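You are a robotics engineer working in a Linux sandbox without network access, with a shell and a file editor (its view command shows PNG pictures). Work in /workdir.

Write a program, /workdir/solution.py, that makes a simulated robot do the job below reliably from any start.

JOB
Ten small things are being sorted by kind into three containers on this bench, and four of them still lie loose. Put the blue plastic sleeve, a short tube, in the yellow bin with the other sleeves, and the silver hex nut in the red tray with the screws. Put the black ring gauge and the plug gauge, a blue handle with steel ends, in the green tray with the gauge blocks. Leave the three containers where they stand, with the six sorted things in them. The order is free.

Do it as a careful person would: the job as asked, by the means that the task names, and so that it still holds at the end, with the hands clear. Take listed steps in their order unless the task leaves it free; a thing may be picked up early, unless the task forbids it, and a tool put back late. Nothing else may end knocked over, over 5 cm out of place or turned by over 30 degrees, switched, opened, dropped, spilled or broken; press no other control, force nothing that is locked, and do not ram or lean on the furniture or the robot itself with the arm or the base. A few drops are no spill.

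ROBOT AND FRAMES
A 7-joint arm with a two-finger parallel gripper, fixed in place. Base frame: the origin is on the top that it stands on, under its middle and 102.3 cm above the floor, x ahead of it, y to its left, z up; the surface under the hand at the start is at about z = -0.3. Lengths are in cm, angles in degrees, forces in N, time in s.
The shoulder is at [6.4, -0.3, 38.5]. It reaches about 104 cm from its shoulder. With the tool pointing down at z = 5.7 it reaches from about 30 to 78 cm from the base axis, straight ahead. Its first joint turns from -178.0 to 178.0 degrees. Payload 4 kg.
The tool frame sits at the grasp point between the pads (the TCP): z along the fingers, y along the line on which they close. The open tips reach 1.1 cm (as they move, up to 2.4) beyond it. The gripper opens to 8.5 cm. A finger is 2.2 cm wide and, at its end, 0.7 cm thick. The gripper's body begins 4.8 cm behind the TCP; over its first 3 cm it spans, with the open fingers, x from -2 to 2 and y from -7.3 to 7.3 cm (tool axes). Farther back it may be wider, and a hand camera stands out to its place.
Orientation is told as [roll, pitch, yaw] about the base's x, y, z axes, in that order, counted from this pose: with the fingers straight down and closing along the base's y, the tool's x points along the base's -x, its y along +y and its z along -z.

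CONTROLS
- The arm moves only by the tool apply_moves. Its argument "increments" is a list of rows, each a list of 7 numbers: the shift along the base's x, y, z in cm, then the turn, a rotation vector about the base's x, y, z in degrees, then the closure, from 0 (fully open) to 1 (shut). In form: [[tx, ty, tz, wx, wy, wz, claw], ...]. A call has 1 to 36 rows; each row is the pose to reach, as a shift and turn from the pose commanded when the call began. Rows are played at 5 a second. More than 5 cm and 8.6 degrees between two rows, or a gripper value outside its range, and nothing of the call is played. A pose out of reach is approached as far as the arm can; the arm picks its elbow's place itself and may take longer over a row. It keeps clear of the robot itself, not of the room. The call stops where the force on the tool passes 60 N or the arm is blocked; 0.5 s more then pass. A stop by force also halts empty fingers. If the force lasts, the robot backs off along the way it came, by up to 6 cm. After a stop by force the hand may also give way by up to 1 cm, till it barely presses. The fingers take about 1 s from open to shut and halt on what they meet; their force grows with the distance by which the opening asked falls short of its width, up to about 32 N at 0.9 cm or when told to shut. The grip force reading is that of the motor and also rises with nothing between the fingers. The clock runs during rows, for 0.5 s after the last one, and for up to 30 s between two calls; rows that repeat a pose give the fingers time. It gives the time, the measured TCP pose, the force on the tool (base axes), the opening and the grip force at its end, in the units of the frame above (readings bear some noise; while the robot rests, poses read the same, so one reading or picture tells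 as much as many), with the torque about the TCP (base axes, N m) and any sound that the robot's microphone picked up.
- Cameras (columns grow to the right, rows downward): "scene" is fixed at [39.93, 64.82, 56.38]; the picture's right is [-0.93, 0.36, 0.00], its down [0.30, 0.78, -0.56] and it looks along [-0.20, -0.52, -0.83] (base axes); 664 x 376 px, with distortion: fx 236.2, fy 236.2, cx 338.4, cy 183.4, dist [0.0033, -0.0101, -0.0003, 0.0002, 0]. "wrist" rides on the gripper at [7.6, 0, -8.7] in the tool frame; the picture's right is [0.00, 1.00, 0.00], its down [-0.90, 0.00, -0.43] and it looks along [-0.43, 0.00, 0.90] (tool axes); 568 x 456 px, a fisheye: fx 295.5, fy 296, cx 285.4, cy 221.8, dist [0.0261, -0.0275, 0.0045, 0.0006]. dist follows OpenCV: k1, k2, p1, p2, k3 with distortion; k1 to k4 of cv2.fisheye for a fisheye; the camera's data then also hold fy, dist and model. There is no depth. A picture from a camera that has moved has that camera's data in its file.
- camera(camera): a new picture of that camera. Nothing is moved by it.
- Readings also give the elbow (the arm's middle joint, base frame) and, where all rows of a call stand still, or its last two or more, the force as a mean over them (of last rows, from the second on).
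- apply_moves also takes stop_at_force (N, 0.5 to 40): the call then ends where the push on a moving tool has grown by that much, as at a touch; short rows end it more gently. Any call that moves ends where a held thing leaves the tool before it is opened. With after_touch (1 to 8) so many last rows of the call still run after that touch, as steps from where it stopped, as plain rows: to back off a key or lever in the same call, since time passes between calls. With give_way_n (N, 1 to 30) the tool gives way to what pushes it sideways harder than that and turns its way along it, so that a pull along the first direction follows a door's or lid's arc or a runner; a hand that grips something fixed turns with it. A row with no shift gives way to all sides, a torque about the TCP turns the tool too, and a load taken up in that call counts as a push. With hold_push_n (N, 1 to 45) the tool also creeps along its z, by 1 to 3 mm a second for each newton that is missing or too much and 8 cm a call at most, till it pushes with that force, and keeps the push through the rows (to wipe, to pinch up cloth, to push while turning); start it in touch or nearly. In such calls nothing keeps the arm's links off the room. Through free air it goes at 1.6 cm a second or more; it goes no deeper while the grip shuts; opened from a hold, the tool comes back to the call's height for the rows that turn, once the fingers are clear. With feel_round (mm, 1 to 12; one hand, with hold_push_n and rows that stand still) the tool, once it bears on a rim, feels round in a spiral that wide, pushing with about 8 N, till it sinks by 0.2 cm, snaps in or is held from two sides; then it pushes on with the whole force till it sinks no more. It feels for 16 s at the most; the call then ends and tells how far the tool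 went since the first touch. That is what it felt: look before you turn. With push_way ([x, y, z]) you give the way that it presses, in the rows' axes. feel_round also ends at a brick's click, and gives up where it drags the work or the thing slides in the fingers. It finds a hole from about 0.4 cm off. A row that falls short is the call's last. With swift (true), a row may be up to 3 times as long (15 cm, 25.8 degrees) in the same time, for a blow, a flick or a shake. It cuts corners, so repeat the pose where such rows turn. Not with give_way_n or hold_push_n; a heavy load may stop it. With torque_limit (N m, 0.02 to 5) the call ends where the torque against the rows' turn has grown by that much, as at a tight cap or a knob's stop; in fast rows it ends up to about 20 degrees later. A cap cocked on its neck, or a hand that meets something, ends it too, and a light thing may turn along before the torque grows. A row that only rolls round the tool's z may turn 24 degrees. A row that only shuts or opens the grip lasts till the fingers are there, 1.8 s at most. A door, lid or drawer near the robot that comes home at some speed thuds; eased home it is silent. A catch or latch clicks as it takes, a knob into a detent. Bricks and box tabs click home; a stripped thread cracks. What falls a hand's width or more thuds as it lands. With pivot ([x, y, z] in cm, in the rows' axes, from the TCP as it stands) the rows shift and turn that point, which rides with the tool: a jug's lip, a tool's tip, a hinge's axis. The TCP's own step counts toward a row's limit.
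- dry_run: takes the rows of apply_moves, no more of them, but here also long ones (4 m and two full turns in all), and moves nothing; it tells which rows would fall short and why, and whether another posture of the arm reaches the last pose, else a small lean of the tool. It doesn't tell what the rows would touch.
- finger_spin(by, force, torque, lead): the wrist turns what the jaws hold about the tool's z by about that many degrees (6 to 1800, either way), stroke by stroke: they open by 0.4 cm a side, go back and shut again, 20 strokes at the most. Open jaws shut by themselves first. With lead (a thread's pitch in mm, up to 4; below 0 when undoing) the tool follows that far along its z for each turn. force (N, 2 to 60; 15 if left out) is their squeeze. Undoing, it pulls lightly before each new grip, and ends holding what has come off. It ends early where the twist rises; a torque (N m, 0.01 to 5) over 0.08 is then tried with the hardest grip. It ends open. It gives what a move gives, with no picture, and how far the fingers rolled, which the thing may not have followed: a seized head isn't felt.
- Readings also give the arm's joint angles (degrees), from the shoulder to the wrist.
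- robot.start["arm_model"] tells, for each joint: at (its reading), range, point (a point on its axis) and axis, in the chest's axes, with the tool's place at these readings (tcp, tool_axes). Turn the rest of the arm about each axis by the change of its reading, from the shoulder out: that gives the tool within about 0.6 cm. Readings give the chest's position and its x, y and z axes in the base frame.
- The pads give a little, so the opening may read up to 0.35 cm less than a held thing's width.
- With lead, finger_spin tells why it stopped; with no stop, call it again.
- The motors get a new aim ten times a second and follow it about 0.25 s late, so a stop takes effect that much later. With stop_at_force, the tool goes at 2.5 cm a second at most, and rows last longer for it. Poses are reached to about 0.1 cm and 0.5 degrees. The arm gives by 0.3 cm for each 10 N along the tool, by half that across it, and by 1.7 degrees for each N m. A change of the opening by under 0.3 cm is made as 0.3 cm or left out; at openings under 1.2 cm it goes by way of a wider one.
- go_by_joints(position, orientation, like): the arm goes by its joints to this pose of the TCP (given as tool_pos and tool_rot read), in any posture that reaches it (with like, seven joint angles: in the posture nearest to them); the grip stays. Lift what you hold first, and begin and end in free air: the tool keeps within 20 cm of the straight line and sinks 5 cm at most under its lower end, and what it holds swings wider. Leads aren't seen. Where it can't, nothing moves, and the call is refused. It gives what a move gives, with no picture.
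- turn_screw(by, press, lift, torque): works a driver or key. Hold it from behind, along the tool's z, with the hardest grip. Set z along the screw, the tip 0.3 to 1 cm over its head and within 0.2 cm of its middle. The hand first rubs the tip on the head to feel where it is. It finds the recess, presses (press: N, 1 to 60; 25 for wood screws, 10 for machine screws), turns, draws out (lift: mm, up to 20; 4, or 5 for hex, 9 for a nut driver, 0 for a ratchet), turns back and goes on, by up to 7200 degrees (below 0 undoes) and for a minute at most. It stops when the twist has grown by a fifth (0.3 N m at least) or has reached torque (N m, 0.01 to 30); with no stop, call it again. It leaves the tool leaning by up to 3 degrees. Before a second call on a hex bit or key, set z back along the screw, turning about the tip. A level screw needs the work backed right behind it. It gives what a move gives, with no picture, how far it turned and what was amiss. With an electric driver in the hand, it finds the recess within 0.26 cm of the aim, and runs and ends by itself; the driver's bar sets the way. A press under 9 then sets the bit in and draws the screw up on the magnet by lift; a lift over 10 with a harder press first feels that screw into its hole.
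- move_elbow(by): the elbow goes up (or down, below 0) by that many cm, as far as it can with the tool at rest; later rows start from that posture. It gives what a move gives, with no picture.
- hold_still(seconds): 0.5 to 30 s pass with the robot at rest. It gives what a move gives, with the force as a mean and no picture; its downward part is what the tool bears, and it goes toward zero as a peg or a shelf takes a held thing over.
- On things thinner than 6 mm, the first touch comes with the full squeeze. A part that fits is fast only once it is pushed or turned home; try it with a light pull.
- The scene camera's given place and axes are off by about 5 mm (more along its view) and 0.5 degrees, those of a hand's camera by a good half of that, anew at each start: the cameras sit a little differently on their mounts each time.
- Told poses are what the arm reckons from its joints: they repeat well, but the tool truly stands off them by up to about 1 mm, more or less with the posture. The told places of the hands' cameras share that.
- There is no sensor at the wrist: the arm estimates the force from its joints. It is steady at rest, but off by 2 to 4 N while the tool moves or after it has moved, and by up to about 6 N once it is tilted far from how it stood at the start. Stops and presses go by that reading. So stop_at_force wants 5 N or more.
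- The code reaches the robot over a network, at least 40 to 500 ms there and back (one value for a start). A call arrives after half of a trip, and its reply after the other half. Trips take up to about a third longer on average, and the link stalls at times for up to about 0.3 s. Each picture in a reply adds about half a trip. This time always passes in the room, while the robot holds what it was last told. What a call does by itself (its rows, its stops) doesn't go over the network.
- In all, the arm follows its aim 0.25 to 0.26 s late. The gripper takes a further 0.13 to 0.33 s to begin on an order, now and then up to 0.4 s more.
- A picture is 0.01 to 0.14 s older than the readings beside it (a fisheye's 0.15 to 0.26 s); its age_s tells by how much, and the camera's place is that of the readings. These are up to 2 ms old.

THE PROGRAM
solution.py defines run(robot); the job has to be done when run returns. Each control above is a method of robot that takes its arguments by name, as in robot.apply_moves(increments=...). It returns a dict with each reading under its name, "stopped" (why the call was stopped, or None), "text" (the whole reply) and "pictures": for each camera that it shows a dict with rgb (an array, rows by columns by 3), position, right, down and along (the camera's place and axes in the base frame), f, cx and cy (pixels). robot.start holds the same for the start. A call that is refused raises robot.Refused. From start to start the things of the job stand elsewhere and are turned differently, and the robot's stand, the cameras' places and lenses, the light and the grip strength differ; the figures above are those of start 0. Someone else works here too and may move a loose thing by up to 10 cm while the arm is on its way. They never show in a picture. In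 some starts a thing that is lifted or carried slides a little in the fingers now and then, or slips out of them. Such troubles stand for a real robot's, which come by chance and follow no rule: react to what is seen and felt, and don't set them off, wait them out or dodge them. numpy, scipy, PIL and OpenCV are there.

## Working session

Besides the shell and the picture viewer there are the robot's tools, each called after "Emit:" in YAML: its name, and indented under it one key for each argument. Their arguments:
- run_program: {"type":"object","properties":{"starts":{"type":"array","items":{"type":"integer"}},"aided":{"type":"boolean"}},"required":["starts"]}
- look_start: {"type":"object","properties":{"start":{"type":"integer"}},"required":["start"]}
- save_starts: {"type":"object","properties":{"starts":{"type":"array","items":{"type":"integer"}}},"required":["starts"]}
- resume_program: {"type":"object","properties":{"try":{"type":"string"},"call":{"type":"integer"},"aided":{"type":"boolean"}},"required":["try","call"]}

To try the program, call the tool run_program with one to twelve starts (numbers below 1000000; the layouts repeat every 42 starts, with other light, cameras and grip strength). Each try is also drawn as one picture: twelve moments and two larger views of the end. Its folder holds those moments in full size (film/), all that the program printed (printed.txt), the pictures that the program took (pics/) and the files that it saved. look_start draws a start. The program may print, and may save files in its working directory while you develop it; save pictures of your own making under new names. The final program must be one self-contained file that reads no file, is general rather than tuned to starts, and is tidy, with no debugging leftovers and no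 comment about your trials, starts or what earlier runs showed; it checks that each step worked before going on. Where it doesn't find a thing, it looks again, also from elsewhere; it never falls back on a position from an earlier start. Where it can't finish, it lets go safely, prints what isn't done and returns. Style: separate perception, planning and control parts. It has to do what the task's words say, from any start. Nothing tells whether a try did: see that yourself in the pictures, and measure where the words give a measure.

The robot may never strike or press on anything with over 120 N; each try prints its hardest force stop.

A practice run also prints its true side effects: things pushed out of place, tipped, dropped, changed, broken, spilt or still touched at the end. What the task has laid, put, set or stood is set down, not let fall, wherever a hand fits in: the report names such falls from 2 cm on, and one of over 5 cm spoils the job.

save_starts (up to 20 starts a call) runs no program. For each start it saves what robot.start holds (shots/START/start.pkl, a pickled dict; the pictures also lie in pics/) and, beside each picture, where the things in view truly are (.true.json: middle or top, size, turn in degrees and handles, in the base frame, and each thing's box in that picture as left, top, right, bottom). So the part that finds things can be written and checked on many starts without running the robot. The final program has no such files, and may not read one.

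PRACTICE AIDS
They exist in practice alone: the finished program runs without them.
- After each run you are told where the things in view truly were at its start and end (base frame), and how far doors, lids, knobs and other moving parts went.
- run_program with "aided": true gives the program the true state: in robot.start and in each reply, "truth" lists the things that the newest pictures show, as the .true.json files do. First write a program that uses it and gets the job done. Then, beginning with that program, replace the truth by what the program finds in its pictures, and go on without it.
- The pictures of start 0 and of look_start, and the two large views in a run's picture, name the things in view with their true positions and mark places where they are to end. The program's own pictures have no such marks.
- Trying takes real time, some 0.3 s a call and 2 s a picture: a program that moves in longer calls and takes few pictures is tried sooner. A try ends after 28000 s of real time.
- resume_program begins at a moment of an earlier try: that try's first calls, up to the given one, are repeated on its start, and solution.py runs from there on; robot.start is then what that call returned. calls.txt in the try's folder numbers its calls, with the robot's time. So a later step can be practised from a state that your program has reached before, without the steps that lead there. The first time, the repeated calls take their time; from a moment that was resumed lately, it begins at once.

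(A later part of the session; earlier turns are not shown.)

Emit:
run_program:
  starts: [4201,4204,4212,4213,4214,4215,4216,4217,4218,4219]
  aided: false

```text
start 4201: the program ran to its end; ended at 198 s after 101 calls; force stops 0; side effects: none; picture: runs/019_start4201/film.png
truly, at the start (base frame, cm): protective sleeve middle [43.2, -14.1, 2.4], turned -135.0 degrees; yellow parts bin top [27.2, -33.1, 0.2], turned 5.0 degrees; hex nut middle [66.9, -13.5, 0.5], turned -126.0 degrees; reject tray top [30.0, -3.2, 0.3], turned -5.0 degrees; ring gauge middle [9.4, -51.7, 0.8], turned -36.0 degrees; pass tray top [0.0, -23.5, 0.3], turned -5.0 degrees; plug gauge middle [-1.0, -40.2, 0.7], turned 80.0 degrees; spray bottle trigger middle [52.4, -45.6, 22.3], turned to -0.0 degrees (shut 0.0, open 20.0); spray bottle middle [56.0, -45.9, 13.2], turned -5.0 degrees; protective sleeve middle [26.6, -26.1, 2.8], turned -5.0 degrees; parts bin middle [27.2, -33.1, 4.0], turned 5.0 degrees; reject tray middle [30.0, -3.2, 1.0], turned -5.0 degrees; cap screw middle [24.5, -7.1, 1.2], turned -5.0 degrees; cap screw middle [24.9, 0.8, 2.5], turned -5.0 degrees; protective sleeve middle [27.7, -40.1, 2.8], turned -5.0 degrees
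truly, at the end (base frame, cm): protective sleeve middle [27.2, -32.8, 2.8], turned -155.0 degrees; yellow parts bin top [27.2, -33.1, 0.2], turned 5.0 degrees; hex nut middle [35.0, -3.6, 1.0], turned -131.0 degrees; reject tray top [30.0, -3.2, 0.3], turned -5.0 degrees; ring gauge middle [-1.0, -25.3, 1.3], turned -71.0 degrees; pass tray top [0.0, -23.5, 0.3], turned -5.0 degrees; plug gauge middle [5.5, -26.4, 1.9], turned 109.0 degrees; cap screw middle [24.9, 0.8, 2.5], turned -5.0 degrees; cap screw middle [24.5, -7.1, 1.2], turned -5.0 degrees; reject tray middle [30.0, -3.2, 1.0], turned -5.0 degrees; protective sleeve middle [26.6, -26.1, 2.8], turned -5.0 degrees; parts bin middle [27.2, -33.1, 4.0], turned 5.0 degrees
truly, parts that move: spray bottle trigger turns from 0 (shut) to 20 (open) degrees: -0 at the start, -0 to -0 on the way, -0 at the end
The hex nut: the move was stopped: stopped in row 8: the held thing left the tool; the commanded pose is now the measured one.
The plug gauge: the move was stopped: stopped in row 9: the held thing left the tool; the commanded pose is now the measured one.

start 4204: the program ran to its end; ended at 260 s after 119 calls; force stops 0; side effects: none; picture: runs/019_start4204/film.png
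truly, at the start (base frame, cm): protective sleeve middle [15.3, -7.7, 2.3], turned -127.0 degrees; yellow parts bin top [50.8, -24.8, 0.0], turned 150.0 degrees; hex nut middle [3.4, -18.1, 0.4], turned 98.0 degrees; reject tray top [31.4, -47.7, 0.1], turned 140.0 degrees; ring gauge middle [91.0, -36.6, 0.6], turned 139.0 degrees; pass tray top [67.7, -48.3, 0.1], turned 140.0 degrees; plug gauge middle [87.4, -25.2, 0.6], turned 119.0 degrees; spray bottle trigger middle [37.2, -0.2, 22.2], turned to -0.0 degrees (shut 0.0, open 20.0); protective sleeve middle [54.4, -18.8, 2.7], turned 140.0 degrees; parts bin middle [50.8, -24.8, 3.9], turned 150.0 degrees; spray bottle middle [34.5, 2.2, 13.1], turned 140.0 degrees; protective sleeve middle [47.3, -30.9, 2.7], turned 140.0 degrees
truly, at the end (base frame, cm): protective sleeve middle [50.2, -23.9, 2.7], turned -123.0 degrees; yellow parts bin top [50.8, -24.8, 0.0], turned 150.0 degrees; hex nut middle [30.7, -46.9, 0.9], turned 154.0 degrees; reject tray top [31.4, -47.7, 0.1], turned 140.0 degrees; ring gauge middle [67.3, -50.1, 1.1], turned 77.0 degrees; pass tray top [67.7, -48.3, 0.1], turned 140.0 degrees; plug gauge middle [62.8, -44.6, 1.1], turned -161.0 degrees; reject tray middle [31.4, -47.7, 0.8], turned 140.0 degrees; cap screw middle [38.1, -47.7, 1.1], turned 140.0 degrees; cap screw middle [33.4, -53.9, 2.3], turned 140.0 degrees; protective sleeve middle [47.3, -30.9, 2.7], turned 140.0 degrees; parts bin middle [50.8, -24.8, 3.9], turned 150.0 degrees
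truly, parts that move: spray bottle trigger turns from 0 (shut) to 20 (open) degrees: -0 at the start, -0 to -0 on the way, -0 at the end
The hex nut: the move was stopped: stopped in row 16: the held thing left the tool; the commanded pose is now the measured one.

start 4212: the program ran to its end; ended at 170 s after 92 calls; force stops 0; side effects: none; picture: runs/019_start4212/film.png
truly, at the start (base frame, cm): protective sleeve middle [56.4, 13.5, 1.7], turned 81.0 degrees; yellow parts bin top [48.5, -4.1, -0.6], turned 49.0 degrees; hex nut middle [63.2, 34.6, -0.2], turned -170.0 degrees; reject tray top [29.5, 19.1, -0.5], turned 39.0 degrees; ring gauge middle [44.9, -21.8, 0.0], turned -116.0 degrees; pass tray top [22.4, -16.5, -0.5], turned 39.0 degrees; plug gauge middle [10.3, -29.4, 0.0], turned 152.0 degrees; protective sleeve middle [43.2, 0.4, 2.1], turned 39.0 degrees; parts bin middle [48.5, -4.1, 3.3], turned 49.0 degrees; reject tray middle [29.5, 19.1, 0.2], turned 39.0 degrees; cap screw middle [28.4, 12.5, 0.5], turned 39.0 degrees; spray bottle middle [78.1, 7.1, 12.5], turned 39.0 degrees; cap screw middle [23.1, 18.3, 1.7], turned 39.0 degrees; protective sleeve middle [53.9, -8.7, 2.1], turned 39.0 degrees
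truly, at the end (base frame, cm): protective sleeve middle [49.3, -4.7, 2.1], turned 56.0 degrees; yellow parts bin top [48.5, -4.1, -0.6], turned 49.0 degrees; hex nut middle [33.2, 22.3, 0.3], turned -140.0 degrees; reject tray top [29.5, 19.1, -0.5], turned 39.0 degrees; ring gauge middle [25.1, -16.8, 0.5], turned -86.0 degrees; pass tray top [22.4, -16.5, -0.5], turned 39.0 degrees; plug gauge middle [17.1, -23.0, 1.3], turned 153.0 degrees; cap screw middle [23.1, 18.3, 1.7], turned 39.0 degrees; cap screw middle [28.4, 12.5, 0.5], turned 39.0 degrees; reject tray middle [29.5, 19.1, 0.2], turned 39.0 degrees; protective sleeve middle [43.2, 0.4, 2.1], turned 39.0 degrees; parts bin middle [48.5, -4.1, 3.3], turned 49.0 degrees
truly, parts that move: spray bottle trigger turns from 0 (shut) to 20 (open) degrees: -0 at the start, -0 to -0 on the way, -0 at the end
The sleeve: it left the fingers on the way.
The plug gauge: the move was stopped: stopped in row 8: the held thing left the tool; the commanded pose is now the measured one.

start 4213: the program ran to its end; ended at 211 s after 108 calls; force stops 0; side effects: none; picture: runs/019_start4213/film.png
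truly, at the start (base frame, cm): protective sleeve middle [40.6, -1.0, 2.5], turned -31.0 degrees; yellow parts bin top [50.1, -14.4, 0.2], turned 147.0 degrees; hex nut middle [34.3, -10.8, 0.6], turned -139.0 degrees; reject tray top [29.8, -36.5, 0.3], turned 137.0 degrees; ring gauge middle [72.9, -15.6, 0.8], turned 161.0 degrees; pass tray top [66.0, -38.6, 0.3], turned 137.0 degrees; plug gauge middle [75.8, -29.7, 0.8], turned 138.0 degrees; protective sleeve middle [53.9, -8.5, 2.9], turned 137.0 degrees; parts bin middle [50.1, -14.4, 4.1], turned 147.0 degrees; protective sleeve middle [46.3, -20.3, 2.9], turned 137.0 degrees; spray bottle trigger middle [37.5, 10.7, 22.4], turned to -0.0 degrees (shut 0.0, open 20.0); spray bottle middle [34.8, 13.2, 13.3], turned 137.0 degrees; cap screw middle [36.5, -36.7, 1.3], turned 137.0 degrees; pass tray middle [66.0, -38.6, 1.0], turned 137.0 degrees; reject tray middle [29.8, -36.5, 1.0], turned 137.0 degrees; gauge block middle [73.9, -41.8, 0.8], turned 137.0 degrees
truly, at the end (base frame, cm): protective sleeve middle [49.3, -13.9, 2.9], turned -59.0 degrees; yellow parts bin top [50.1, -14.4, 0.2], turned 147.0 degrees; hex nut middle [29.1, -35.8, 1.1], turned 160.0 degrees; reject tray top [29.8, -36.5, 0.3], turned 137.0 degrees; ring gauge middle [65.7, -40.7, 1.3], turned 81.0 degrees; pass tray top [66.0, -38.6, 0.3], turned 137.0 degrees; plug gauge middle [61.8, -35.3, 1.3], turned -173.0 degrees; reject tray middle [29.8, -36.5, 1.0], turned 137.0 degrees; cap screw middle [31.4, -42.8, 2.5], turned 137.0 degrees; cap screw middle [36.5, -36.7, 1.3], turned 137.0 degrees; protective sleeve middle [46.3, -20.3, 2.9], turned 137.0 degrees; parts bin middle [50.1, -14.4, 4.1], turned 147.0 degrees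; spray bottle trigger middle [37.5, 10.7, 22.4], turned to -0.0 degrees (shut 0.0, open 20.0)
truly, parts that move: spray bottle trigger turns from 0 (shut) to 20 (open) degrees: -0 at the start, -0 to -0 on the way, -0 at the end
The sleeve: it no longer lies where it was seen.

start 4214: the program ran to its end; ended at 270 s after 140 calls; force stops 0; side effects: none; picture: runs/019_start4214/film.png
truly, at the start (base frame, cm): protective sleeve middle [63.5, 36.1, 2.4], turned 14.0 degrees; yellow parts bin top [52.2, 5.3, 0.1], turned 54.0 degrees; hex nut middle [70.1, 16.9, 0.5], turned 22.0 degrees; reject tray top [31.3, 26.7, 0.2], turned 44.0 degrees; ring gauge middle [46.1, -16.7, 0.7], turned -48.0 degrees; pass tray top [27.3, -9.3, 0.2], turned 44.0 degrees; plug gauge middle [19.9, -39.3, 0.7], turned -68.0 degrees; gauge block middle [23.6, -17.0, 0.7], turned 44.0 degrees; pass tray middle [27.3, -9.3, 0.9], turned 44.0 degrees; gauge block middle [19.5, -12.7, 0.7], turned 44.0 degrees; protective sleeve middle [57.9, 1.2, 2.8], turned 44.0 degrees; parts bin middle [52.2, 5.3, 4.0], turned 54.0 degrees
truly, at the end (base frame, cm): protective sleeve middle [51.9, 5.3, 2.8], turned -16.0 degrees; yellow parts bin top [52.2, 5.3, 0.1], turned 54.0 degrees; hex nut middle [34.8, 30.2, 1.0], turned -146.0 degrees; reject tray top [31.3, 26.7, 0.2], turned 44.0 degrees; ring gauge middle [28.2, -11.3, 1.2], turned -121.0 degrees; pass tray top [27.3, -9.3, 0.2], turned 44.0 degrees; plug gauge middle [31.2, -5.9, 1.2], turned -8.0 degrees; cap screw middle [24.9, 25.4, 2.4], turned 44.0 degrees; cap screw middle [30.7, 20.1, 1.2], turned 44.0 degrees; reject tray middle [31.3, 26.7, 0.9], turned 44.0 degrees; protective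 sleeve middle [46.5, 9.4, 2.8], turned 44.0 degrees; parts bin middle [52.2, 5.3, 4.0], turned 54.0 degrees
truly, parts that move: spray bottle trigger turns from 0 (shut) to 20 (open) degrees: -0 at the start, -0 to -0 on the way, -0 at the end
The hex nut: the move was stopped: stopped in row 5: the held thing left the tool; the commanded pose is now the measured one.
The ring gauge: the move was stopped: stopped in row 5: the held thing left the tool; the commanded pose is now the measured one.
The ring gauge: the move was stopped: stopped in row 7: the held thing left the tool; the commanded pose is now the measured one.

start 4215: the program ran to its end; ended at 199 s after 112 calls; force stops 0; side effects: none; picture: runs/019_start4215/film.png
truly, at the start (base frame, cm): protective sleeve middle [74.9, -27.8, 2.6], turned 129.0 degrees; yellow parts bin top [41.0, -35.1, 0.3], turned 7.0 degrees; hex nut middle [43.7, -16.6, 0.7], turned -1.0 degrees; reject tray top [42.5, -5.2, 0.4], turned -3.0 degrees; ring gauge middle [16.3, -40.9, 0.9], turned 19.0 degrees; pass tray top [13.4, -26.7, 0.4], turned -3.0 degrees; plug gauge middle [3.3, -42.5, 0.9], turned -22.0 degrees; protective sleeve middle [40.1, -28.2, 3.0], turned -3.0 degrees; parts bin middle [41.0, -35.1, 4.2], turned 7.0 degrees; protective sleeve middle [41.8, -42.1, 3.0], turned -3.0 degrees; cap screw middle [37.2, -9.3, 1.4], turned -3.0 degrees; pass tray middle [13.4, -26.7, 1.1], turned -3.0 degrees; reject tray middle [42.5, -5.2, 1.1], turned -3.0 degrees; cap screw middle [37.2, -1.4, 2.6], turned -3.0 degrees; spray bottle trigger middle [66.7, -46.4, 22.4], turned to -0.0 degrees (shut 0.0, open 20.0); gauge block middle [5.5, -23.3, 0.9], turned -3.0 degrees
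truly, at the end (base frame, cm): protective sleeve middle [41.1, -35.0, 3.0], turned 108.0 degrees; yellow parts bin top [41.0, -35.1, 0.3], turned 7.0 degrees; hex nut middle [47.7, -6.2, 1.2], turned 69.0 degrees; reject tray top [42.5, -5.2, 0.4], turned -3.0 degrees; ring gauge middle [13.5, -28.7, 1.4], turned -21.0 degrees; pass tray top [13.4, -26.7, 0.4], turned -3.0 degrees; plug gauge middle [19.6, -27.4, 1.4], turned -63.0 degrees; cap screw middle [37.2, -1.4, 2.6], turned -3.0 degrees; cap screw middle [37.2, -9.3, 1.4], turned -3.0 degrees; reject tray middle [42.5, -5.2, 1.1], turned -3.0 degrees; protective sleeve middle [40.1, -28.2, 3.0], turned -3.0 degrees; parts bin middle [41.0, -35.1, 4.2], turned 7.0 degrees
truly, parts that move: spray bottle trigger turns from 0 (shut) to 20 (open) degrees: -0 at the start, -0 to -0 on the way, -0 at the end
The ring gauge: it didn't come up with the hand.

start 4216: the program ran to its end; ended at 221 s after 118 calls; force stops 0; side effects: none; picture: runs/019_start4216/film.png
truly, at the start (base frame, cm): protective sleeve middle [29.5, 17.7, 2.4], turned 36.0 degrees; yellow parts bin top [25.7, 53.1, 0.2], turned -126.0 degrees; hex nut middle [17.4, 21.2, 0.5], turned 147.0 degrees; reject tray top [46.4, 31.4, 0.3], turned -136.0 degrees; ring gauge middle [26.1, 74.2, 0.8], turned 10.0 degrees; pass tray top [50.9, 67.4, 0.3], turned -136.0 degrees; plug gauge middle [42.7, 87.1, 0.7], turned 68.0 degrees; reject tray middle [46.4, 31.4, 1.0], turned -136.0 degrees; cap screw middle [47.1, 38.1, 1.2], turned -136.0 degrees; cap screw middle [52.8, 32.7, 2.5], turned -136.0 degrees; protective sleeve middle [31.4, 49.0, 2.8], turned -136.0 degrees; parts bin middle [25.7, 53.1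, 4.0], turned -126.0 degrees; protective sleeve middle [20.1, 57.3, 2.8], turned -136.0 degrees
truly, at the end (base frame, cm): protective sleeve middle [26.7, 54.1, 2.8], turned -174.0 degrees; yellow parts bin top [25.7, 53.1, 0.2], turned -126.0 degrees; hex nut middle [45.1, 30.1, 1.0], turned 104.0 degrees; reject tray top [46.4, 31.4, 0.3], turned -136.0 degrees; ring gauge middle [51.2, 70.3, 1.3], turned 20.0 degrees; pass tray top [50.9, 67.4, 0.3], turned -136.0 degrees; plug gauge middle [48.6, 64.7, 1.2], turned -1.0 degrees; reject tray middle [46.4, 31.4, 1.0], turned -136.0 degrees; cap screw middle [52.8, 32.7, 2.5], turned -136.0 degrees; cap screw middle [47.1, 38.1, 1.2], turned -136.0 degrees; protective sleeve middle [31.4, 49.0, 2.8], turned -136.0 degrees; parts bin middle [25.7, 53.1, 4.0], turned -126.0 degrees
truly, parts that move: spray bottle trigger turns from 0 (shut) to 20 (open) degrees: -0 at the start, -0 to -0 on the way, -0 at the end
The hex nut: the fingers shut to 1.6 cm, not to its width.

start 4217: the program ran to its end; ended at 304 s after 154 calls; force stops 0; side effects: none; picture: runs/019_start4217/film.png
truly, at the start (base frame, cm): protective sleeve middle [13.9, 23.8, 2.2], turned 169.0 degrees; yellow parts bin top [38.6, 24.6, 0.0], turned -174.0 degrees; hex nut middle [30.0, 8.6, 0.3], turned 155.0 degrees; reject tray top [36.6, -5.4, 0.1], turned 176.0 degrees; ring gauge middle [77.7, 33.8, 0.6], turned 170.0 degrees; pass tray top [66.1, 15.7, 0.1], turned 176.0 degrees; plug gauge middle [65.2, 32.9, 0.5], turned 126.0 degrees; cap screw middle [41.8, -9.2, 2.3], turned 176.0 degrees; cap screw middle [41.9, -1.3, 1.0], turned 176.0 degrees; reject tray middle [36.6, -5.4, 0.8],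 turned 176.0 degrees; pass tray middle [66.1, 15.7, 0.8], turned 176.0 degrees; protective sleeve middle [39.4, 17.6, 2.6], turned 176.0 degrees; gauge block middle [73.8, 12.1, 0.5], turned 176.0 degrees; gauge block middle [74.3, 18.1, 0.5], turned 176.0 degrees; parts bin middle [38.6, 24.6, 3.8], turned -174.0 degrees
truly, at the end (base frame, cm): protective sleeve middle [37.7, 24.6, 2.6], turned 27.0 degrees; yellow parts bin top [38.6, 24.6, 0.0], turned -174.0 degrees; hex nut middle [35.8, -4.4, 0.8], turned 107.0 degrees; reject tray top [36.6, -5.4, 0.1], turned 176.0 degrees; ring gauge middle [67.3, 13.9, 1.1], turned 78.0 degrees; pass tray top [66.1, 15.7, 0.1], turned 176.0 degrees; plug gauge middle [61.1, 15.7, 1.0], turned -133.0 degrees; cap screw middle [41.8, -9.2, 2.3], turned 176.0 degrees; cap screw middle [41.9, -1.3, 1.0], turned 176.0 degrees; reject tray middle [36.6, -5.4, 0.8], turned 176.0 degrees; protective sleeve middle [39.4, 17.6, 2.6], turned 176.0 degrees; parts bin middle [38.6, 24.6, 3.8], turned -174.0 degrees
truly, parts that move: spray bottle trigger turns from 0 (shut) to 20 (open) degrees: -0 at the start, -0 to -0 on the way, -0 at the end
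The sleeve: it no longer lies where it was seen.
The hex nut: it no longer lies where it was seen.
The ring gauge: it didn't come up with the hand.

start 4218: the program ran to its end; ended at 199 s after 97 calls; force stops 0; side effects: none; picture: runs/019_start4218/film.png
truly, at the start (base frame, cm): protective sleeve middle [61.2, 18.7, 2.4], turned -73.0 degrees; yellow parts bin top [48.4, -4.8, 0.2], turned 57.0 degrees; hex nut middle [49.8, 29.7, 0.5], turned -148.0 degrees; reject tray top [26.4, 15.6, 0.3], turned 47.0 degrees; ring gauge middle [41.8, -25.8, 0.8], turned -76.0 degrees; pass tray top [24.2, -20.6, 0.3], turned 47.0 degrees; plug gauge middle [24.7, -45.0, 0.7], turned 148.0 degrees; spray bottle trigger middle [73.6, 7.6, 22.3], turned to -0.0 degrees (shut 0.0, open 20.0); protective sleeve middle [54.2, -8.6, 2.8], turned 47.0 degrees; parts bin middle [48.4, -4.8, 4.0], turned 57.0 degrees; protective sleeve middle [42.5, -1.0, 2.8], turned 47.0 degrees; spray bottle middle [76.1, 10.3, 13.3], turned 47.0 degrees
truly, at the end (base frame, cm): protective sleeve middle [47.7, -5.9, 2.8], turned -83.0 degrees; yellow parts bin top [48.4, -4.8, 0.2], turned 57.0 degrees; hex nut middle [30.6, 18.4, 1.0], turned -148.0 degrees; reject tray top [26.4, 15.6, 0.3], turned 47.0 degrees; ring gauge middle [25.5, -22.0, 1.3], turned -106.0 degrees; pass tray top [24.2, -20.6, 0.3], turned 47.0 degrees; plug gauge middle [27.5, -16.3, 1.2], turned 168.0 degrees; cap screw middle [20.1, 13.9, 2.5], turned 47.0 degrees; cap screw middle [26.1, 8.9, 1.3], turned 47.0 degrees; reject tray middle [26.4, 15.6, 1.0], turned 47.0 degrees; protective sleeve middle [42.5, -1.0, 2.8], turned 47.0 degrees; parts bin middle [48.4, -4.8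, 4.0], turned 57.0 degrees
truly, parts that move: spray bottle trigger turns from 0 (shut) to 20 (open) degrees: -0 at the start, -0 to -0 on the way, -0 at the end

start 4219: the program ran to its end; ended at 260 s after 132 calls; force stops 0; side effects: none; picture: runs/019_start4219/film.png
truly, at the start (base frame, cm): protective sleeve middle [7.5, 26.9, 2.5], turned 143.0 degrees; yellow parts bin top [24.7, 61.1, 0.3], turned -126.0 degrees; hex nut middle [4.6, 40.2, 0.6], turned -60.0 degrees; reject tray top [45.6, 39.6, 0.4], turned -136.0 degrees; ring gauge middle [33.9, 80.8, 0.9], turned 159.0 degrees; pass tray top [49.7, 75.6, 0.4], turned -136.0 degrees; plug gauge middle [39.2, 90.6, 0.8], turned -51.0 degrees; protective sleeve middle [30.4, 57.0, 2.9], turned -136.0 degrees; parts bin middle [24.7, 61.1, 4.1], turned -126.0 degrees; protective sleeve middle [19.1, 65.3, 2.9], turned -136.0 degrees; spray bottle middle [-3.8, 47.5, 13.4], turned -136.0 degrees; cap screw middle [46.2, 46.3, 1.4], turned -136.0 degrees; reject tray middle [45.6, 39.6, 1.1], turned -136.0 degrees; cap screw middle [52.0, 40.9, 2.6], turned -136.0 degrees
truly, at the end (base frame, cm): protective sleeve middle [23.6, 59.7, 2.9], turned 172.0 degrees; yellow parts bin top [24.7, 61.1, 0.3], turned -126.0 degrees; hex nut middle [44.1, 38.4, 1.1], turned -23.0 degrees; reject tray top [45.6, 39.6, 0.4], turned -136.0 degrees; ring gauge middle [49.7, 78.5, 1.4], turned 160.0 degrees; pass tray top [49.7, 75.6, 0.4], turned -136.0 degrees; plug gauge middle [48.1, 72.4, 1.3], turned -165.0 degrees; reject tray middle [45.6, 39.6, 1.1], turned -136.0 degrees; cap screw middle [52.0, 40.9, 2.6], turned -136.0 degrees; cap screw middle [46.2, 46.3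, 1.4], turned -136.0 degrees; protective sleeve middle [30.4, 57.0, 2.9], turned -136.0 degrees; parts bin middle [24.7, 61.1, 4.1], turned -126.0 degrees
truly, parts that move: spray bottle trigger turns from 0 (shut) to 20 (open) degrees: -0 at the start, -0 to -0 on the way, -0 at the end
The plug gauge: the fingers shut to 1.1 cm, not to its width.
The ring gauge: the move was stopped: stopped in row 4: the held thing left the tool; the commanded pose is now the measured one.
```

Emit:
run_program:
  starts: [4220,4221,4222,4223,4224,4225,4226,4227,4228,4229]
  aided: false

```text
start 4220: the program ran to its end; ended at 265 s after 112 calls; force stops 0; side effects: none; picture: runs/020_start4220/film.png
truly, at the start (base frame, cm): protective sleeve middle [39.5, 32.6, 2.0], turned -77.0 degrees; yellow parts bin top [57.3, 15.4, -0.2], turned -168.0 degrees; hex nut middle [17.2, 8.3, 0.1], turned -13.0 degrees; reject tray top [58.6, -14.6, -0.1], turned -178.0 degrees; ring gauge middle [95.0, 38.3, 0.4], turned -164.0 degrees; pass tray top [85.6, 9.6, -0.1], turned -178.0 degrees; plug gauge middle [87.6, 37.3, 0.3], turned -99.0 degrees; protective sleeve middle [58.9, 8.6, 2.4], turned -178.0 degrees; cap screw middle [63.5, -9.9, 0.9], turned -178.0 degrees; reject tray middle [58.6, -14.6, 0.6], turned -178.0 degrees; cap screw middle [64.3, -17.8, 2.1], turned -178.0 degrees; parts bin middle [57.3, 15.4, 3.6], turned -168.0 degrees; spray bottle trigger middle [30.7, 24.3, 21.9], turned to -0.0 degrees (shut 0.0, open 20.0); protective sleeve middle [55.8, 22.3, 2.4], turned -178.0 degrees; spray bottle middle [27.0, 24.1, 12.9], turned -178.0 degrees
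truly, at the end (base frame, cm): protective sleeve middle [57.2, 16.7, 2.4], turned -158.0 degrees; yellow parts bin top [57.3, 15.4, -0.2], turned -168.0 degrees; hex nut middle [55.8, -14.8, 0.6], turned -5.0 degrees; reject tray top [58.6, -14.6, -0.1], turned -178.0 degrees; ring gauge middle [86.8, 12.6, 0.9], turned -144.0 degrees; pass tray top [85.6, 9.6, -0.1], turned -178.0 degrees; plug gauge middle [82.5, 7.7, 0.8], turned 164.0 degrees; cap screw middle [64.3, -17.8, 2.1], turned -178.0 degrees; cap screw middle [63.5, -9.9, 0.9], turned -178.0 degrees; reject tray middle [58.6, -14.6, 0.6], turned -178.0 degrees; protective sleeve middle [58.9, 8.6, 2.4], turned -178.0 degrees; parts bin middle [57.3, 15.4, 3.6], turned -168.0 degrees
truly, parts that move: spray bottle trigger turns from 0 (shut) to 20 (open) degrees: -0 at the start, -0 to -0 on the way, -0 at the end

start 4221: the program ran to its end; ended at 310 s after 144 calls; force stops 0; side effects: none; picture: runs/020_start4221/film.png
truly, at the start (base frame, cm): protective sleeve middle [31.1, -0.1, 2.1], turned -106.0 degrees; yellow parts bin top [49.6, -18.6, -0.1], turned 138.0 degrees; hex nut middle [23.9, -18.1, 0.2], turned -98.0 degrees; reject tray top [26.1, -37.3, 0.0], turned 128.0 degrees; ring gauge middle [76.9, -31.3, 0.5], turned 28.0 degrees; pass tray top [61.5, -44.9, 0.0], turned 128.0 degrees; plug gauge middle [85.4, -52.6, 0.4], turned -98.0 degrees; cap screw middle [32.7, -38.5, 0.9], turned 128.0 degrees; cap screw middle [26.8, -43.8, 2.2], turned 128.0 degrees; reject tray middle [26.1, -37.3, 0.7], turned 128.0 degrees; protective sleeve middle [45.0, -23.9, 2.5], turned 128.0 degrees; parts bin middle [49.6, -18.6, 3.7], turned 138.0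 degrees; pass tray middle [61.5, -44.9, 0.7], turned 128.0 degrees; gauge block middle [64.1, -53.0, 0.4], turned 128.0 degrees; protective sleeve middle [54.2, -13.4, 2.5], turned 128.0 degrees
truly, at the end (base frame, cm): protective sleeve middle [50.8, -18.1, 1.8], turned -162.0 degrees; yellow parts bin top [49.7, -18.7, -0.1], turned 138.0 degrees; hex nut middle [25.0, -35.6, 0.7], turned -174.0 degrees; reject tray top [26.1, -37.3, 0.0], turned 128.0 degrees; ring gauge middle [63.7, -44.6, 1.0], turned 48.0 degrees; pass tray top [61.5, -44.9, 0.0], turned 128.0 degrees; plug gauge middle [58.7, -41.5, 0.9], turned -100.0 degrees; reject tray middle [26.1, -37.3, 0.7], turned 128.0 degrees; cap screw middle [26.8, -43.8, 2.2], turned 128.0 degrees; cap screw middle [32.7, -38.5, 0.9], turned 128.0 degrees; protective sleeve middle [45.0, -23.9, 2.5], turned 128.0 degrees; parts bin middle [49.7, -18.7, 3.7], turned 138.0 degrees
truly, parts that move: spray bottle trigger turns from 0 (shut) to 20 (open) degrees: -0 at the start, -0 to -0 on the way, -0 at the end
The sleeve: the move was stopped: stopped in row 10: the held thing left the tool; the commanded pose is now the measured one.
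The hex nut: the move was stopped: stopped in row 9: the held thing left the tool; the commanded pose is now the measured one.

start 4222: the program ran to its end; ended at 246 s after 105 calls; force stops 0; side effects: none; picture: runs/020_start4222/film.png
truly, at the start (base frame, cm): protective sleeve middle [19.4, -25.7, 2.6], turned 68.0 degrees; yellow parts bin top [56.2, -23.9, 0.3], turned 149.0 degrees; hex nut middle [12.7, -23.7, 0.7], turned -76.0 degrees; reject tray top [36.4, -46.3, 0.4], turned 139.0 degrees; ring gauge middle [76.5, -23.2, 0.9], turned 65.0 degrees; pass tray top [72.6, -47.6, 0.4], turned 139.0 degrees; plug gauge middle [85.2, -30.7, 0.9], turned -114.0 degrees; spray bottle trigger middle [43.1, 1.1, 22.5], turned to -0.0 degrees (shut 0.0, open 20.0); spray bottle middle [40.3, 3.5, 13.4], turned 139.0 degrees
truly, at the end (base frame, cm): protective sleeve middle [55.5, -23.3, 3.0], turned 137.0 degrees; yellow parts bin top [56.2, -23.9, 0.3], turned 149.0 degrees; hex nut middle [34.9, -45.0, 1.2], turned -36.0 degrees; reject tray top [36.4, -46.3, 0.4], turned 139.0 degrees; ring gauge middle [70.8, -42.2, 1.4], turned 105.0 degrees; pass tray top [72.6, -47.6, 0.4], turned 139.0 degrees; plug gauge middle [68.0, -47.8, 1.4], turned 152.0 degrees; reject tray middle [36.4, -46.3, 1.1], turned 139.0 degrees; cap screw middle [38.2, -52.6, 2.6], turned 139.0 degrees; cap screw middle [43.1, -46.4, 1.4], turned 139.0 degrees; protective sleeve middle [52.6, -29.8, 3.0], turned 139.0 degrees; parts bin middle [56.2, -23.9, 4.2], turned 149.0 degrees; spray bottle trigger middle [43.1, 1.1, 22.5], turned to -0.0 degrees (shut 0.0, open 20.0)
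truly, parts that move: spray bottle trigger turns from 0 (shut) to 20 (open) degrees: -0 at the start, -0 to -0 on the way, -0 at the end

start 4223: the program ran to its end; ended at 68 s after 27 calls; force stops 0; side effects: none; picture: runs/020_start4223/film.png
truly, at the start (base frame, cm): protective sleeve middle [58.4, 35.6, 1.8], turned -150.0 degrees; yellow parts bin top [51.6, 3.1, -0.5], turned 54.0 degrees; hex nut middle [59.0, 47.7, -0.1], turned -28.0 degrees; reject tray top [30.8, 24.7, -0.4], turned 44.0 degrees; ring gauge middle [41.7, -14.9, 0.1], turned 118.0 degrees; pass tray top [26.7, -11.3, -0.4], turned 44.0 degrees; plug gauge middle [30.1, -33.9, 0.1], turned -97.0 degrees; reject tray middle [30.8, 24.7, 0.3], turned 44.0 degrees; cap screw middle [24.4, 23.4, 1.8], turned 44.0 degrees; cap screw middle [30.2, 18.0, 0.6], turned 44.0 degrees; protective sleeve middle [46.0, 7.2, 2.2], turned 44.0 degrees; spray bottle trigger middle [77.6, 14.3, 21.7], turned to -0.0 degrees (shut 0.0, open 20.0)
truly, at the end (base frame, cm): protective sleeve middle [58.4, 35.6, 1.8], turned -150.0 degrees; hex nut middle [59.0, 47.7, -0.1], turned -28.0 degrees; reject tray top [30.8, 24.7, -0.4], turned 44.0 degrees; ring gauge middle [41.7, -14.9, 0.1], turned 118.0 degrees; pass tray top [26.7, -11.3, -0.4], turned 44.0 degrees; plug gauge middle [30.1, -33.9, 0.1], turned -97.0 degrees
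truly, parts that move: spray bottle trigger turns from 0 (shut) to 20 (open) degrees: -0 at the start, -0 to -0 on the way, -0 at the end
Stopping: there is no clear way for the hand.
Not done: the sleeve isn't in the yellow bin.
Not done: the hex nut isn't in the red tray.
Not done: the plug gauge isn't in the green tray.
Not done: the ring gauge isn't in the green tray.

start 4224: the program ran to its end; ended at 219 s after 106 calls; force stops 0; side effects: none; picture: runs/020_start4224/film.png
truly, at the start (base frame, cm): protective sleeve middle [47.3, -32.1, 2.3], turned 33.0 degrees; yellow parts bin top [31.2, -30.3, 0.1], turned 12.0 degrees; hex nut middle [57.5, -8.3, 0.4], turned -62.0 degrees; reject tray top [30.3, -0.4, 0.2], turned 2.0 degrees; ring gauge middle [16.0, -44.7, 0.7], turned 10.0 degrees; pass tray top [3.0, -24.2, 0.2], turned 2.0 degrees; plug gauge middle [0.7, -45.2, 0.6], turned -30.0 degrees; gauge block middle [-4.9, -27.4, 0.6], turned 2.0 degrees; pass tray middle [3.0, -24.2, 0.9], turned 2.0 degrees; protective sleeve middle [32.6, -37.2, 2.7], turned 2.0 degrees; gauge block middle [-5.1, -21.4, 0.6], turned 2.0 degrees; parts bin middle [31.2, -30.3, 3.9], turned 12.0 degrees; protective sleeve middle [29.8, -23.5, 2.7], turned 2.0 degrees
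truly, at the end (base frame, cm): protective sleeve middle [31.3, -30.3, 2.7], turned -98.0 degrees; yellow parts bin top [31.2, -30.3, 0.1], turned 12.0 degrees; hex nut middle [35.4, -1.2, 0.9], turned -61.0 degrees; reject tray top [30.3, -0.4, 0.2], turned 2.0 degrees; ring gauge middle [2.2, -26.1, 1.2], turned -30.0 degrees; pass tray top [3.0, -24.2, 0.2], turned 2.0 degrees; plug gauge middle [8.4, -24.5, 1.1], turned -51.0 degrees; cap screw middle [24.7, 3.0, 2.4], turned 2.0 degrees; cap screw middle [25.4, -4.9, 1.2], turned 2.0 degrees; reject tray middle [30.3, -0.4, 0.9], turned 2.0 degrees; protective sleeve middle [29.8, -23.5, 2.7], turned 2.0 degrees; parts bin middle [31.2, -30.3, 3.9], turned 12.0 degrees
truly, parts that move: spray bottle trigger turns from 0 (shut) to 20 (open) degrees: -0 at the start, -0 to -0 on the way, -0 at the end

start 4225: the program ran to its end; ended at 208 s after 111 calls; force stops 0; side effects: none; picture: runs/020_start4225/film.png
truly, at the start (base frame, cm): protective sleeve middle [32.1, 5.3, 2.1], turned -30.0 degrees; yellow parts bin top [52.5, 14.2, -0.1], turned -175.0 degrees; hex nut middle [38.4, 3.8, 0.2], turned 122.0 degrees; reject tray top [49.9, -15.7, 0.0], turned 175.0 degrees; ring gauge middle [70.4, 28.6, 0.5], turned -58.0 degrees; pass tray top [79.8, 4.8, 0.0], turned 175.0 degrees; plug gauge middle [82.6, 24.8, 0.4], turned -174.0 degrees; spray bottle trigger middle [27.0, 26.4, 22.0], turned to -0.0 degrees (shut 0.0, open 20.0); protective sleeve middle [53.1, 7.2, 2.5], turned 175.0 degrees; parts bin middle [52.5, 14.2, 3.7], turned -175.0 degrees; protective sleeve middle [51.8, 21.1, 2.5], turned 175.0 degrees; spray bottle middle [23.4, 26.7, 13.0], turned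 175.0 degrees; cap screw middle [55.4, -11.8, 1.0], turned 175.0 degrees; reject tray middle [49.9, -15.7, 0.7], turned 175.0 degrees
truly, at the end (base frame, cm): protective sleeve middle [51.8, 14.2, 2.5], turned -88.0 degrees; yellow parts bin top [52.5, 14.2, -0.1], turned -175.0 degrees; hex nut middle [48.0, -15.6, 0.7], turned 152.0 degrees; reject tray top [49.9, -15.7, 0.0], turned 175.0 degrees; ring gauge middle [80.9, 2.9, 1.0], turned -128.0 degrees; pass tray top [79.8, 4.8, 0.0], turned 175.0 degrees; plug gauge middle [74.6, 4.8, 0.9], turned -134.0 degrees; cap screw middle [55.1, -19.7, 2.2], turned 175.0 degrees; cap screw middle [55.4, -11.8, 1.0], turned 175.0 degrees; reject tray middle [49.9, -15.7, 0.7], turned 175.0 degrees; protective sleeve middle [53.1, 7.2, 2.5], turned 175.0 degrees; parts bin middle [52.5, 14.2, 3.7], turned -175.0 degrees
truly, parts that move: spray bottle trigger turns from 0 (shut) to 20 (open) degrees: -0 at the start, -0 to -0 on the way, -0 at the end
The sleeve: it no longer lies where it was seen.

start 4226: the program ran to its end; ended at 229 s after 118 calls; force stops 0; side effects: none; picture: runs/020_start4226/film.png
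truly, at the start (base frame, cm): protective sleeve middle [29.0, -10.7, 1.8], turned 56.0 degrees; yellow parts bin top [52.9, -25.9, -0.5], turned 149.0 degrees; hex nut middle [8.4, -32.7, -0.1], turned 97.0 degrees; reject tray top [33.2, -48.6, -0.4], turned 139.0 degrees; ring gauge middle [72.0, -33.4, 0.1], turned 42.0 degrees; pass tray top [69.4, -49.5, -0.4], turned 139.0 degrees; plug gauge middle [91.6, -42.8, 0.1], turned 21.0 degrees; protective sleeve middle [49.3, -31.9, 2.2], turned 139.0 degrees; parts bin middle [52.9, -25.9, 3.4], turned 149.0 degrees; spray bottle trigger middle [39.5, -1.2, 21.7], turned to -0.0 degrees (shut 0.0, open 20.0); protective sleeve middle [56.4, -19.9, 2.2], turned 139.0 degrees; cap screw middle [39.9, -48.6, 0.6], turned 139.0 degrees; reject tray middle [33.2, -48.6, 0.3], turned 139.0 degrees; cap screw middle [35.1, -54.9, 1.8], turned 139.0 degrees; pass tray middle [69.4, -49.5, 0.3], turned 139.0 degrees
truly, at the end (base frame, cm): protective sleeve middle [51.9, -25.7, 2.2], turned 6.0 degrees; yellow parts bin top [52.9, -25.9, -0.5], turned 149.0 degrees; hex nut middle [31.5, -47.3, 0.4], turned 137.0 degrees; reject tray top [33.2, -48.6, -0.4], turned 139.0 degrees; ring gauge middle [71.3, -48.9, 0.6], turned 62.0 degrees; pass tray top [69.4, -49.5, -0.4], turned 139.0 degrees; plug gauge middle [65.5, -48.8, 0.6], turned -70.0 degrees; reject tray middle [33.2, -48.6, 0.3], turned 139.0 degrees; cap screw middle [35.1, -54.9, 1.8], turned 139.0 degrees; cap screw middle [39.9, -48.6, 0.6], turned 139.0 degrees; protective sleeve middle [49.3, -31.9, 2.2], turned 139.0 degrees; parts bin middle [52.9, -25.9, 3.4], turned 149.0 degrees; spray bottle trigger middle [39.5, -1.2, 21.7], turned to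 -0.0 degrees (shut 0.0, open 20.0)
truly, parts that move: spray bottle trigger turns from 0 (shut) to 20 (open) degrees: -0 at the start, -0 to -0 on the way, -0 at the end
The ring gauge: the fingers shut to 4.5 cm, not to its width.

start 4227: the program ran to its end; ended at 259 s after 126 calls; force stops 0; side effects: none; picture: runs/020_start4227/film.png
truly, at the start (base frame, cm): protective sleeve middle [21.6, 20.5, 2.0], turned -20.0 degrees; yellow parts bin top [58.2, 32.8, -0.2], turned -171.0 degrees; hex nut middle [40.0, 6.6, 0.1], turned 33.0 degrees; reject tray top [57.6, 2.8, -0.1], turned 179.0 degrees; ring gauge middle [76.8, 47.8, 0.4], turned -97.0 degrees; pass tray top [86.0, 25.3, -0.1], turned 179.0 degrees; plug gauge middle [94.7, 38.4, 0.3], turned -22.0 degrees; spray bottle trigger middle [32.0, 43.3, 21.9], turned to -0.0 degrees (shut 0.0, open 20.0); protective sleeve middle [59.3, 25.9, 2.4], turned 179.0 degrees; parts bin middle [58.2, 32.8, 3.6], turned -171.0 degrees; spray bottle middle [28.3, 43.4, 12.8], turned 179.0 degrees; protective sleeve middle [57.1, 39.7, 2.4], turned 179.0 degrees; cap screw middle [62.8, 7.1, 0.8], turned 179.0 degrees; reject tray middle [57.6, 2.8, 0.6], turned 179.0 degrees
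truly, at the end (base frame, cm): protective sleeve middle [57.4, 32.9, 2.4], turned -111.0 degrees; yellow parts bin top [58.2, 32.8, -0.2], turned -171.0 degrees; hex nut middle [56.7, 4.0, 0.6], turned 13.0 degrees; reject tray top [57.6, 2.8, -0.1], turned 179.0 degrees; ring gauge middle [88.2, 27.5, 0.9], turned -87.0 degrees; pass tray top [86.0, 25.3, -0.1], turned 179.0 degrees; plug gauge middle [82.6, 24.4, 0.8], turned -40.0 degrees; cap screw middle [63.1, -0.8, 2.1], turned 179.0 degrees; cap screw middle [62.8, 7.1, 0.8], turned 179.0 degrees; reject tray middle [57.6, 2.8, 0.6], turned 179.0 degrees; protective sleeve middle [59.3, 25.9, 2.4], turned 179.0 degrees; parts bin middle [58.2, 32.8, 3.6], turned -171.0 degrees
truly, parts that move: spray bottle trigger turns from 0 (shut) to 20 (open) degrees: -0 at the start, -0 to -0 on the way, -0 at the end

start 4228: the program ran to its end; ended at 245 s after 116 calls; force stops 0; side effects: none; picture: runs/020_start4228/film.png
truly, at the start (base frame, cm): protective sleeve middle [34.6, 38.4, 2.3], turned -25.0 degrees; yellow parts bin top [53.3, 32.8, 0.0], turned -164.0 degrees; hex nut middle [15.8, -0.1, 0.4], turned -40.0 degrees; reject tray top [56.6, 2.9, 0.1], turned -174.0 degrees; ring gauge middle [73.0, 42.1, 0.6], turned -112.0 degrees; pass tray top [81.9, 28.8, 0.1], turned -174.0 degrees; plug gauge middle [103.1, 31.3, 0.6], turned 130.0 degrees; spray bottle trigger middle [26.0, 39.8, 22.1], turned to -0.0 degrees (shut 0.0, open 20.0); spray bottle middle [22.4, 39.4, 13.1], turned -174.0 degrees; protective sleeve middle [51.4, 39.5, 2.7], turned -174.0 degrees; parts bin middle [53.3, 32.8, 3.9], turned -164.0 degrees; protective sleeve middle [55.3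, 26.0, 2.7], turned -174.0 degrees; oil can middle [-2.2, 31.8, 8.9], turned -144.0 degrees
truly, at the end (base frame, cm): protective sleeve middle [53.2, 32.7, 2.7], turned -86.0 degrees; yellow parts bin top [53.3, 32.8, 0.0], turned -164.0 degrees; hex nut middle [53.6, 2.7, 0.9], turned -51.0 degrees; reject tray top [56.6, 2.9, 0.1], turned -174.0 degrees; ring gauge middle [75.9, 29.3, 1.1], turned -152.0 degrees; pass tray top [81.9, 28.8, 0.1], turned -174.0 degrees; plug gauge middle [103.1, 31.3, 0.6], turned 130.0 degrees; reject tray middle [56.6, 2.9, 0.8], turned -174.0 degrees; cap screw middle [62.4, 0.1, 2.3], turned -174.0 degrees; cap screw middle [61.2, 7.9, 1.1], turned -174.0 degrees; protective sleeve middle [55.3, 26.0, 2.7], turned -174.0 degrees; parts bin middle [53.3, 32.8, 3.9], turned -164.0 degrees
truly, parts that move: spray bottle trigger turns from 0 (shut) to 20 (open) degrees: -0 at the start, -0 to -0 on the way, -0 at the end
The hex nut: it no longer lies where it was seen.
The plug gauge: the hand can't get at it.
The plug gauge: the hand can't get at it.
The plug gauge: the hand can't get at it.
Not done: the plug gauge isn't in the green tray.

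start 4229: the program ran to its end; ended at 247 s after 129 calls; force stops 0; side effects: none; picture: runs/020_start4229/film.png
truly, at the start (base frame, cm): protective sleeve middle [31.7, 27.9, 2.4], turned 0.0 degrees; hex nut middle [23.5, 16.0, 0.5], turned -115.0 degrees; reject tray top [61.9, -4.2, 0.2], turned 179.0 degrees; ring gauge middle [85.8, 38.8, 0.7], turned 38.0 degrees; pass tray top [90.1, 18.5, 0.2], turned 179.0 degrees; plug gauge middle [93.2, 37.3, 0.7], turned -85.0 degrees; spray bottle trigger middle [36.0, 36.0, 22.2], turned to -0.0 degrees (shut 0.0, open 20.0); spray bottle middle [32.3, 36.0, 13.2], turned 179.0 degrees; protective sleeve middle [63.3, 18.9, 2.8], turned 179.0 degrees; parts bin middle [62.1, 25.8, 4.0], turned -171.0 degrees; protective sleeve middle [61.0, 32.7, 2.8], turned 179.0 degrees; reject tray middle [61.9, -4.2, 0.9], turned 179.0 degrees; cap screw middle [67.0, 0.1, 1.2], turned 179.0 degrees
truly, at the end (base frame, cm): protective sleeve middle [61.3, 25.7, 2.8], turned 130.0 degrees; yellow parts bin top [62.2, 25.8, 0.1], turned -171.0 degrees; hex nut middle [59.8, -4.2, 1.0], turned -175.0 degrees; reject tray top [61.9, -4.2, 0.2], turned 179.0 degrees; ring gauge middle [84.2, 18.7, 1.2], turned -2.0 degrees; pass tray top [90.1, 18.5, 0.2], turned 179.0 degrees; plug gauge middle [90.8, 16.3, 1.2], turned -158.0 degrees; reject tray middle [61.9, -4.2, 0.9], turned 179.0 degrees; cap screw middle [67.3, -7.8, 2.4], turned 179.0 degrees; cap screw middle [67.0, 0.1, 1.2], turned 179.0 degrees; protective sleeve middle [63.3, 18.9, 2.8], turned 179.0 degrees; parts bin middle [62.2, 25.8, 4.0], turned -171.0 degrees
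truly, parts that move: spray bottle trigger turns from 0 (shut) to 20 (open) degrees: -0 at the start, -0 to -0 on the way, -0 at the end
The plug gauge: the fingers shut to 0.8 cm, not to its width.
```

View /workdir/runs/020_start4223/film.png

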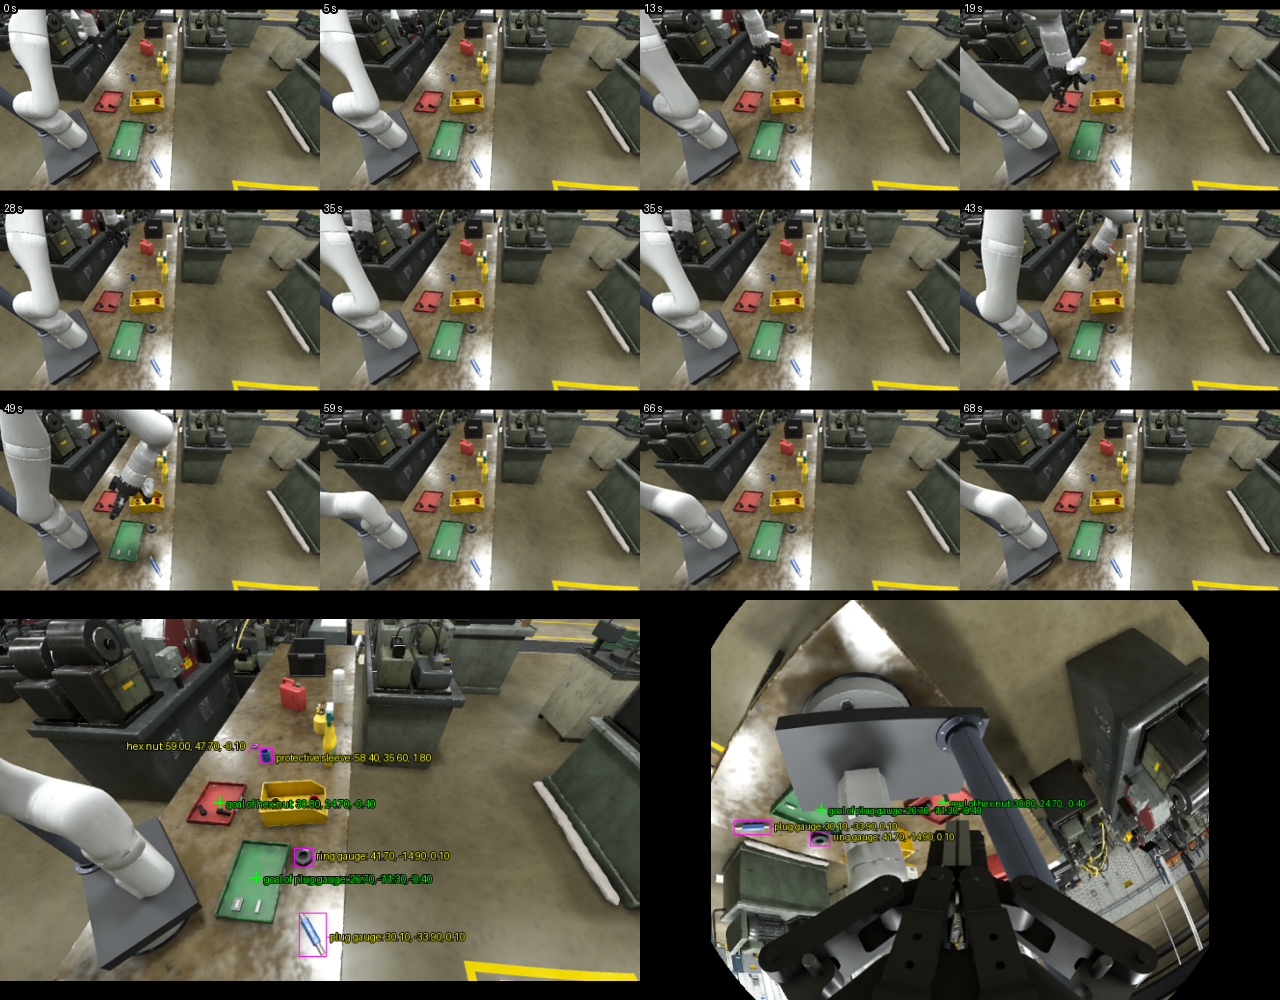

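```bash
cd /workdir && cat runs/020_start4223/calls.txt | cut -c1-220; ls runs/020_start4223 runs/020_start4223/pics; cat dev/build.sh; ls dev
```

```text
1 1.6 s apply_moves
2 4.6 s apply_moves
3 4.6 s camera
4 6.0 s camera
5 9.6 s apply_moves
6 9.6 s camera
7 13.4 s apply_moves
8 13.5 s camera
9 18.6 s apply_moves
10 18.6 s camera
11 22.2 s apply_moves
12 22.3 s camera
13 28.3 s apply_moves
14 28.4 s camera
15 35.0 s apply_moves
16 35.0 s camera
17 42.8 s apply_moves
18 44.0 s move_elbow
19 44.0 s camera
20 49.1 s apply_moves
21 50.3 s move_elbow
22 50.4 s camera
23 59.0 s apply_moves
24 61.1 s move_elbow
25 61.2 s camera
26 66.0 s apply_moves
27 68.1 s apply_moves
runs/020_start4223:
calls.txt
film
film.png
pics
printed.txt
solution.py

runs/020_start4223/pics:
000_scene.json
000_scene.png
000_wrist.json
000_wrist.png
003_scene.json
003_scene.png
004_wrist.json
004_wrist.png
006_wrist.json
006_wrist.png
009_wrist.json
009_wrist.png
012_wrist.json
012_wrist.png
014_wrist.json
014_wrist.png
017_wrist.json
017_wrist.png
020_wrist.json
020_wrist.png
024_wrist.json
024_wrist.png
028_wrist.json
028_wrist.png
032_wrist.json
032_wrist.png
cd /workdir/dev
if [ "$1" = final ]; then cat p0_common.py p1_perception.py p2_planning.py p3_control.py p4_job.py | grep -v '#DBG' > ../solution.py
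else cat p0_common.py dbg.py p1_perception.py p2_planning.py p3_control.py p4_job.py > ../solution.py; fi
python -m pyflakes ../solution.py 2>/dev/null; python -c "import ast;ast.parse(open('/workdir/solution.py').read())"; wc -l ../solution.py
L.pkl
R.pkl
aided.py
base.py
build.sh
cam.py
cls.py
cst.py
dbg.py
ds.py
ed.py
ends.py
ev.py
geo.py
good_017.py
m1.png
m2.png
m3.png
mont.py
o1.txt
o2.txt
offplan.py
old
p0_common.py
p1_perception.py
p2_planning.py
p3_control.py
p4_job.py
sc.py
sh.sh
sheet.py
sm.py
t1.py
t10.py
t11.py
t12.py
t13.py
t14.py
t15.py
t16.py
t17.py
t2.py
t2r.py
t2v.py
t3.py
t4.py
t5.py
t6.py
t7.py
t8.py
t9.py
tr.py
```

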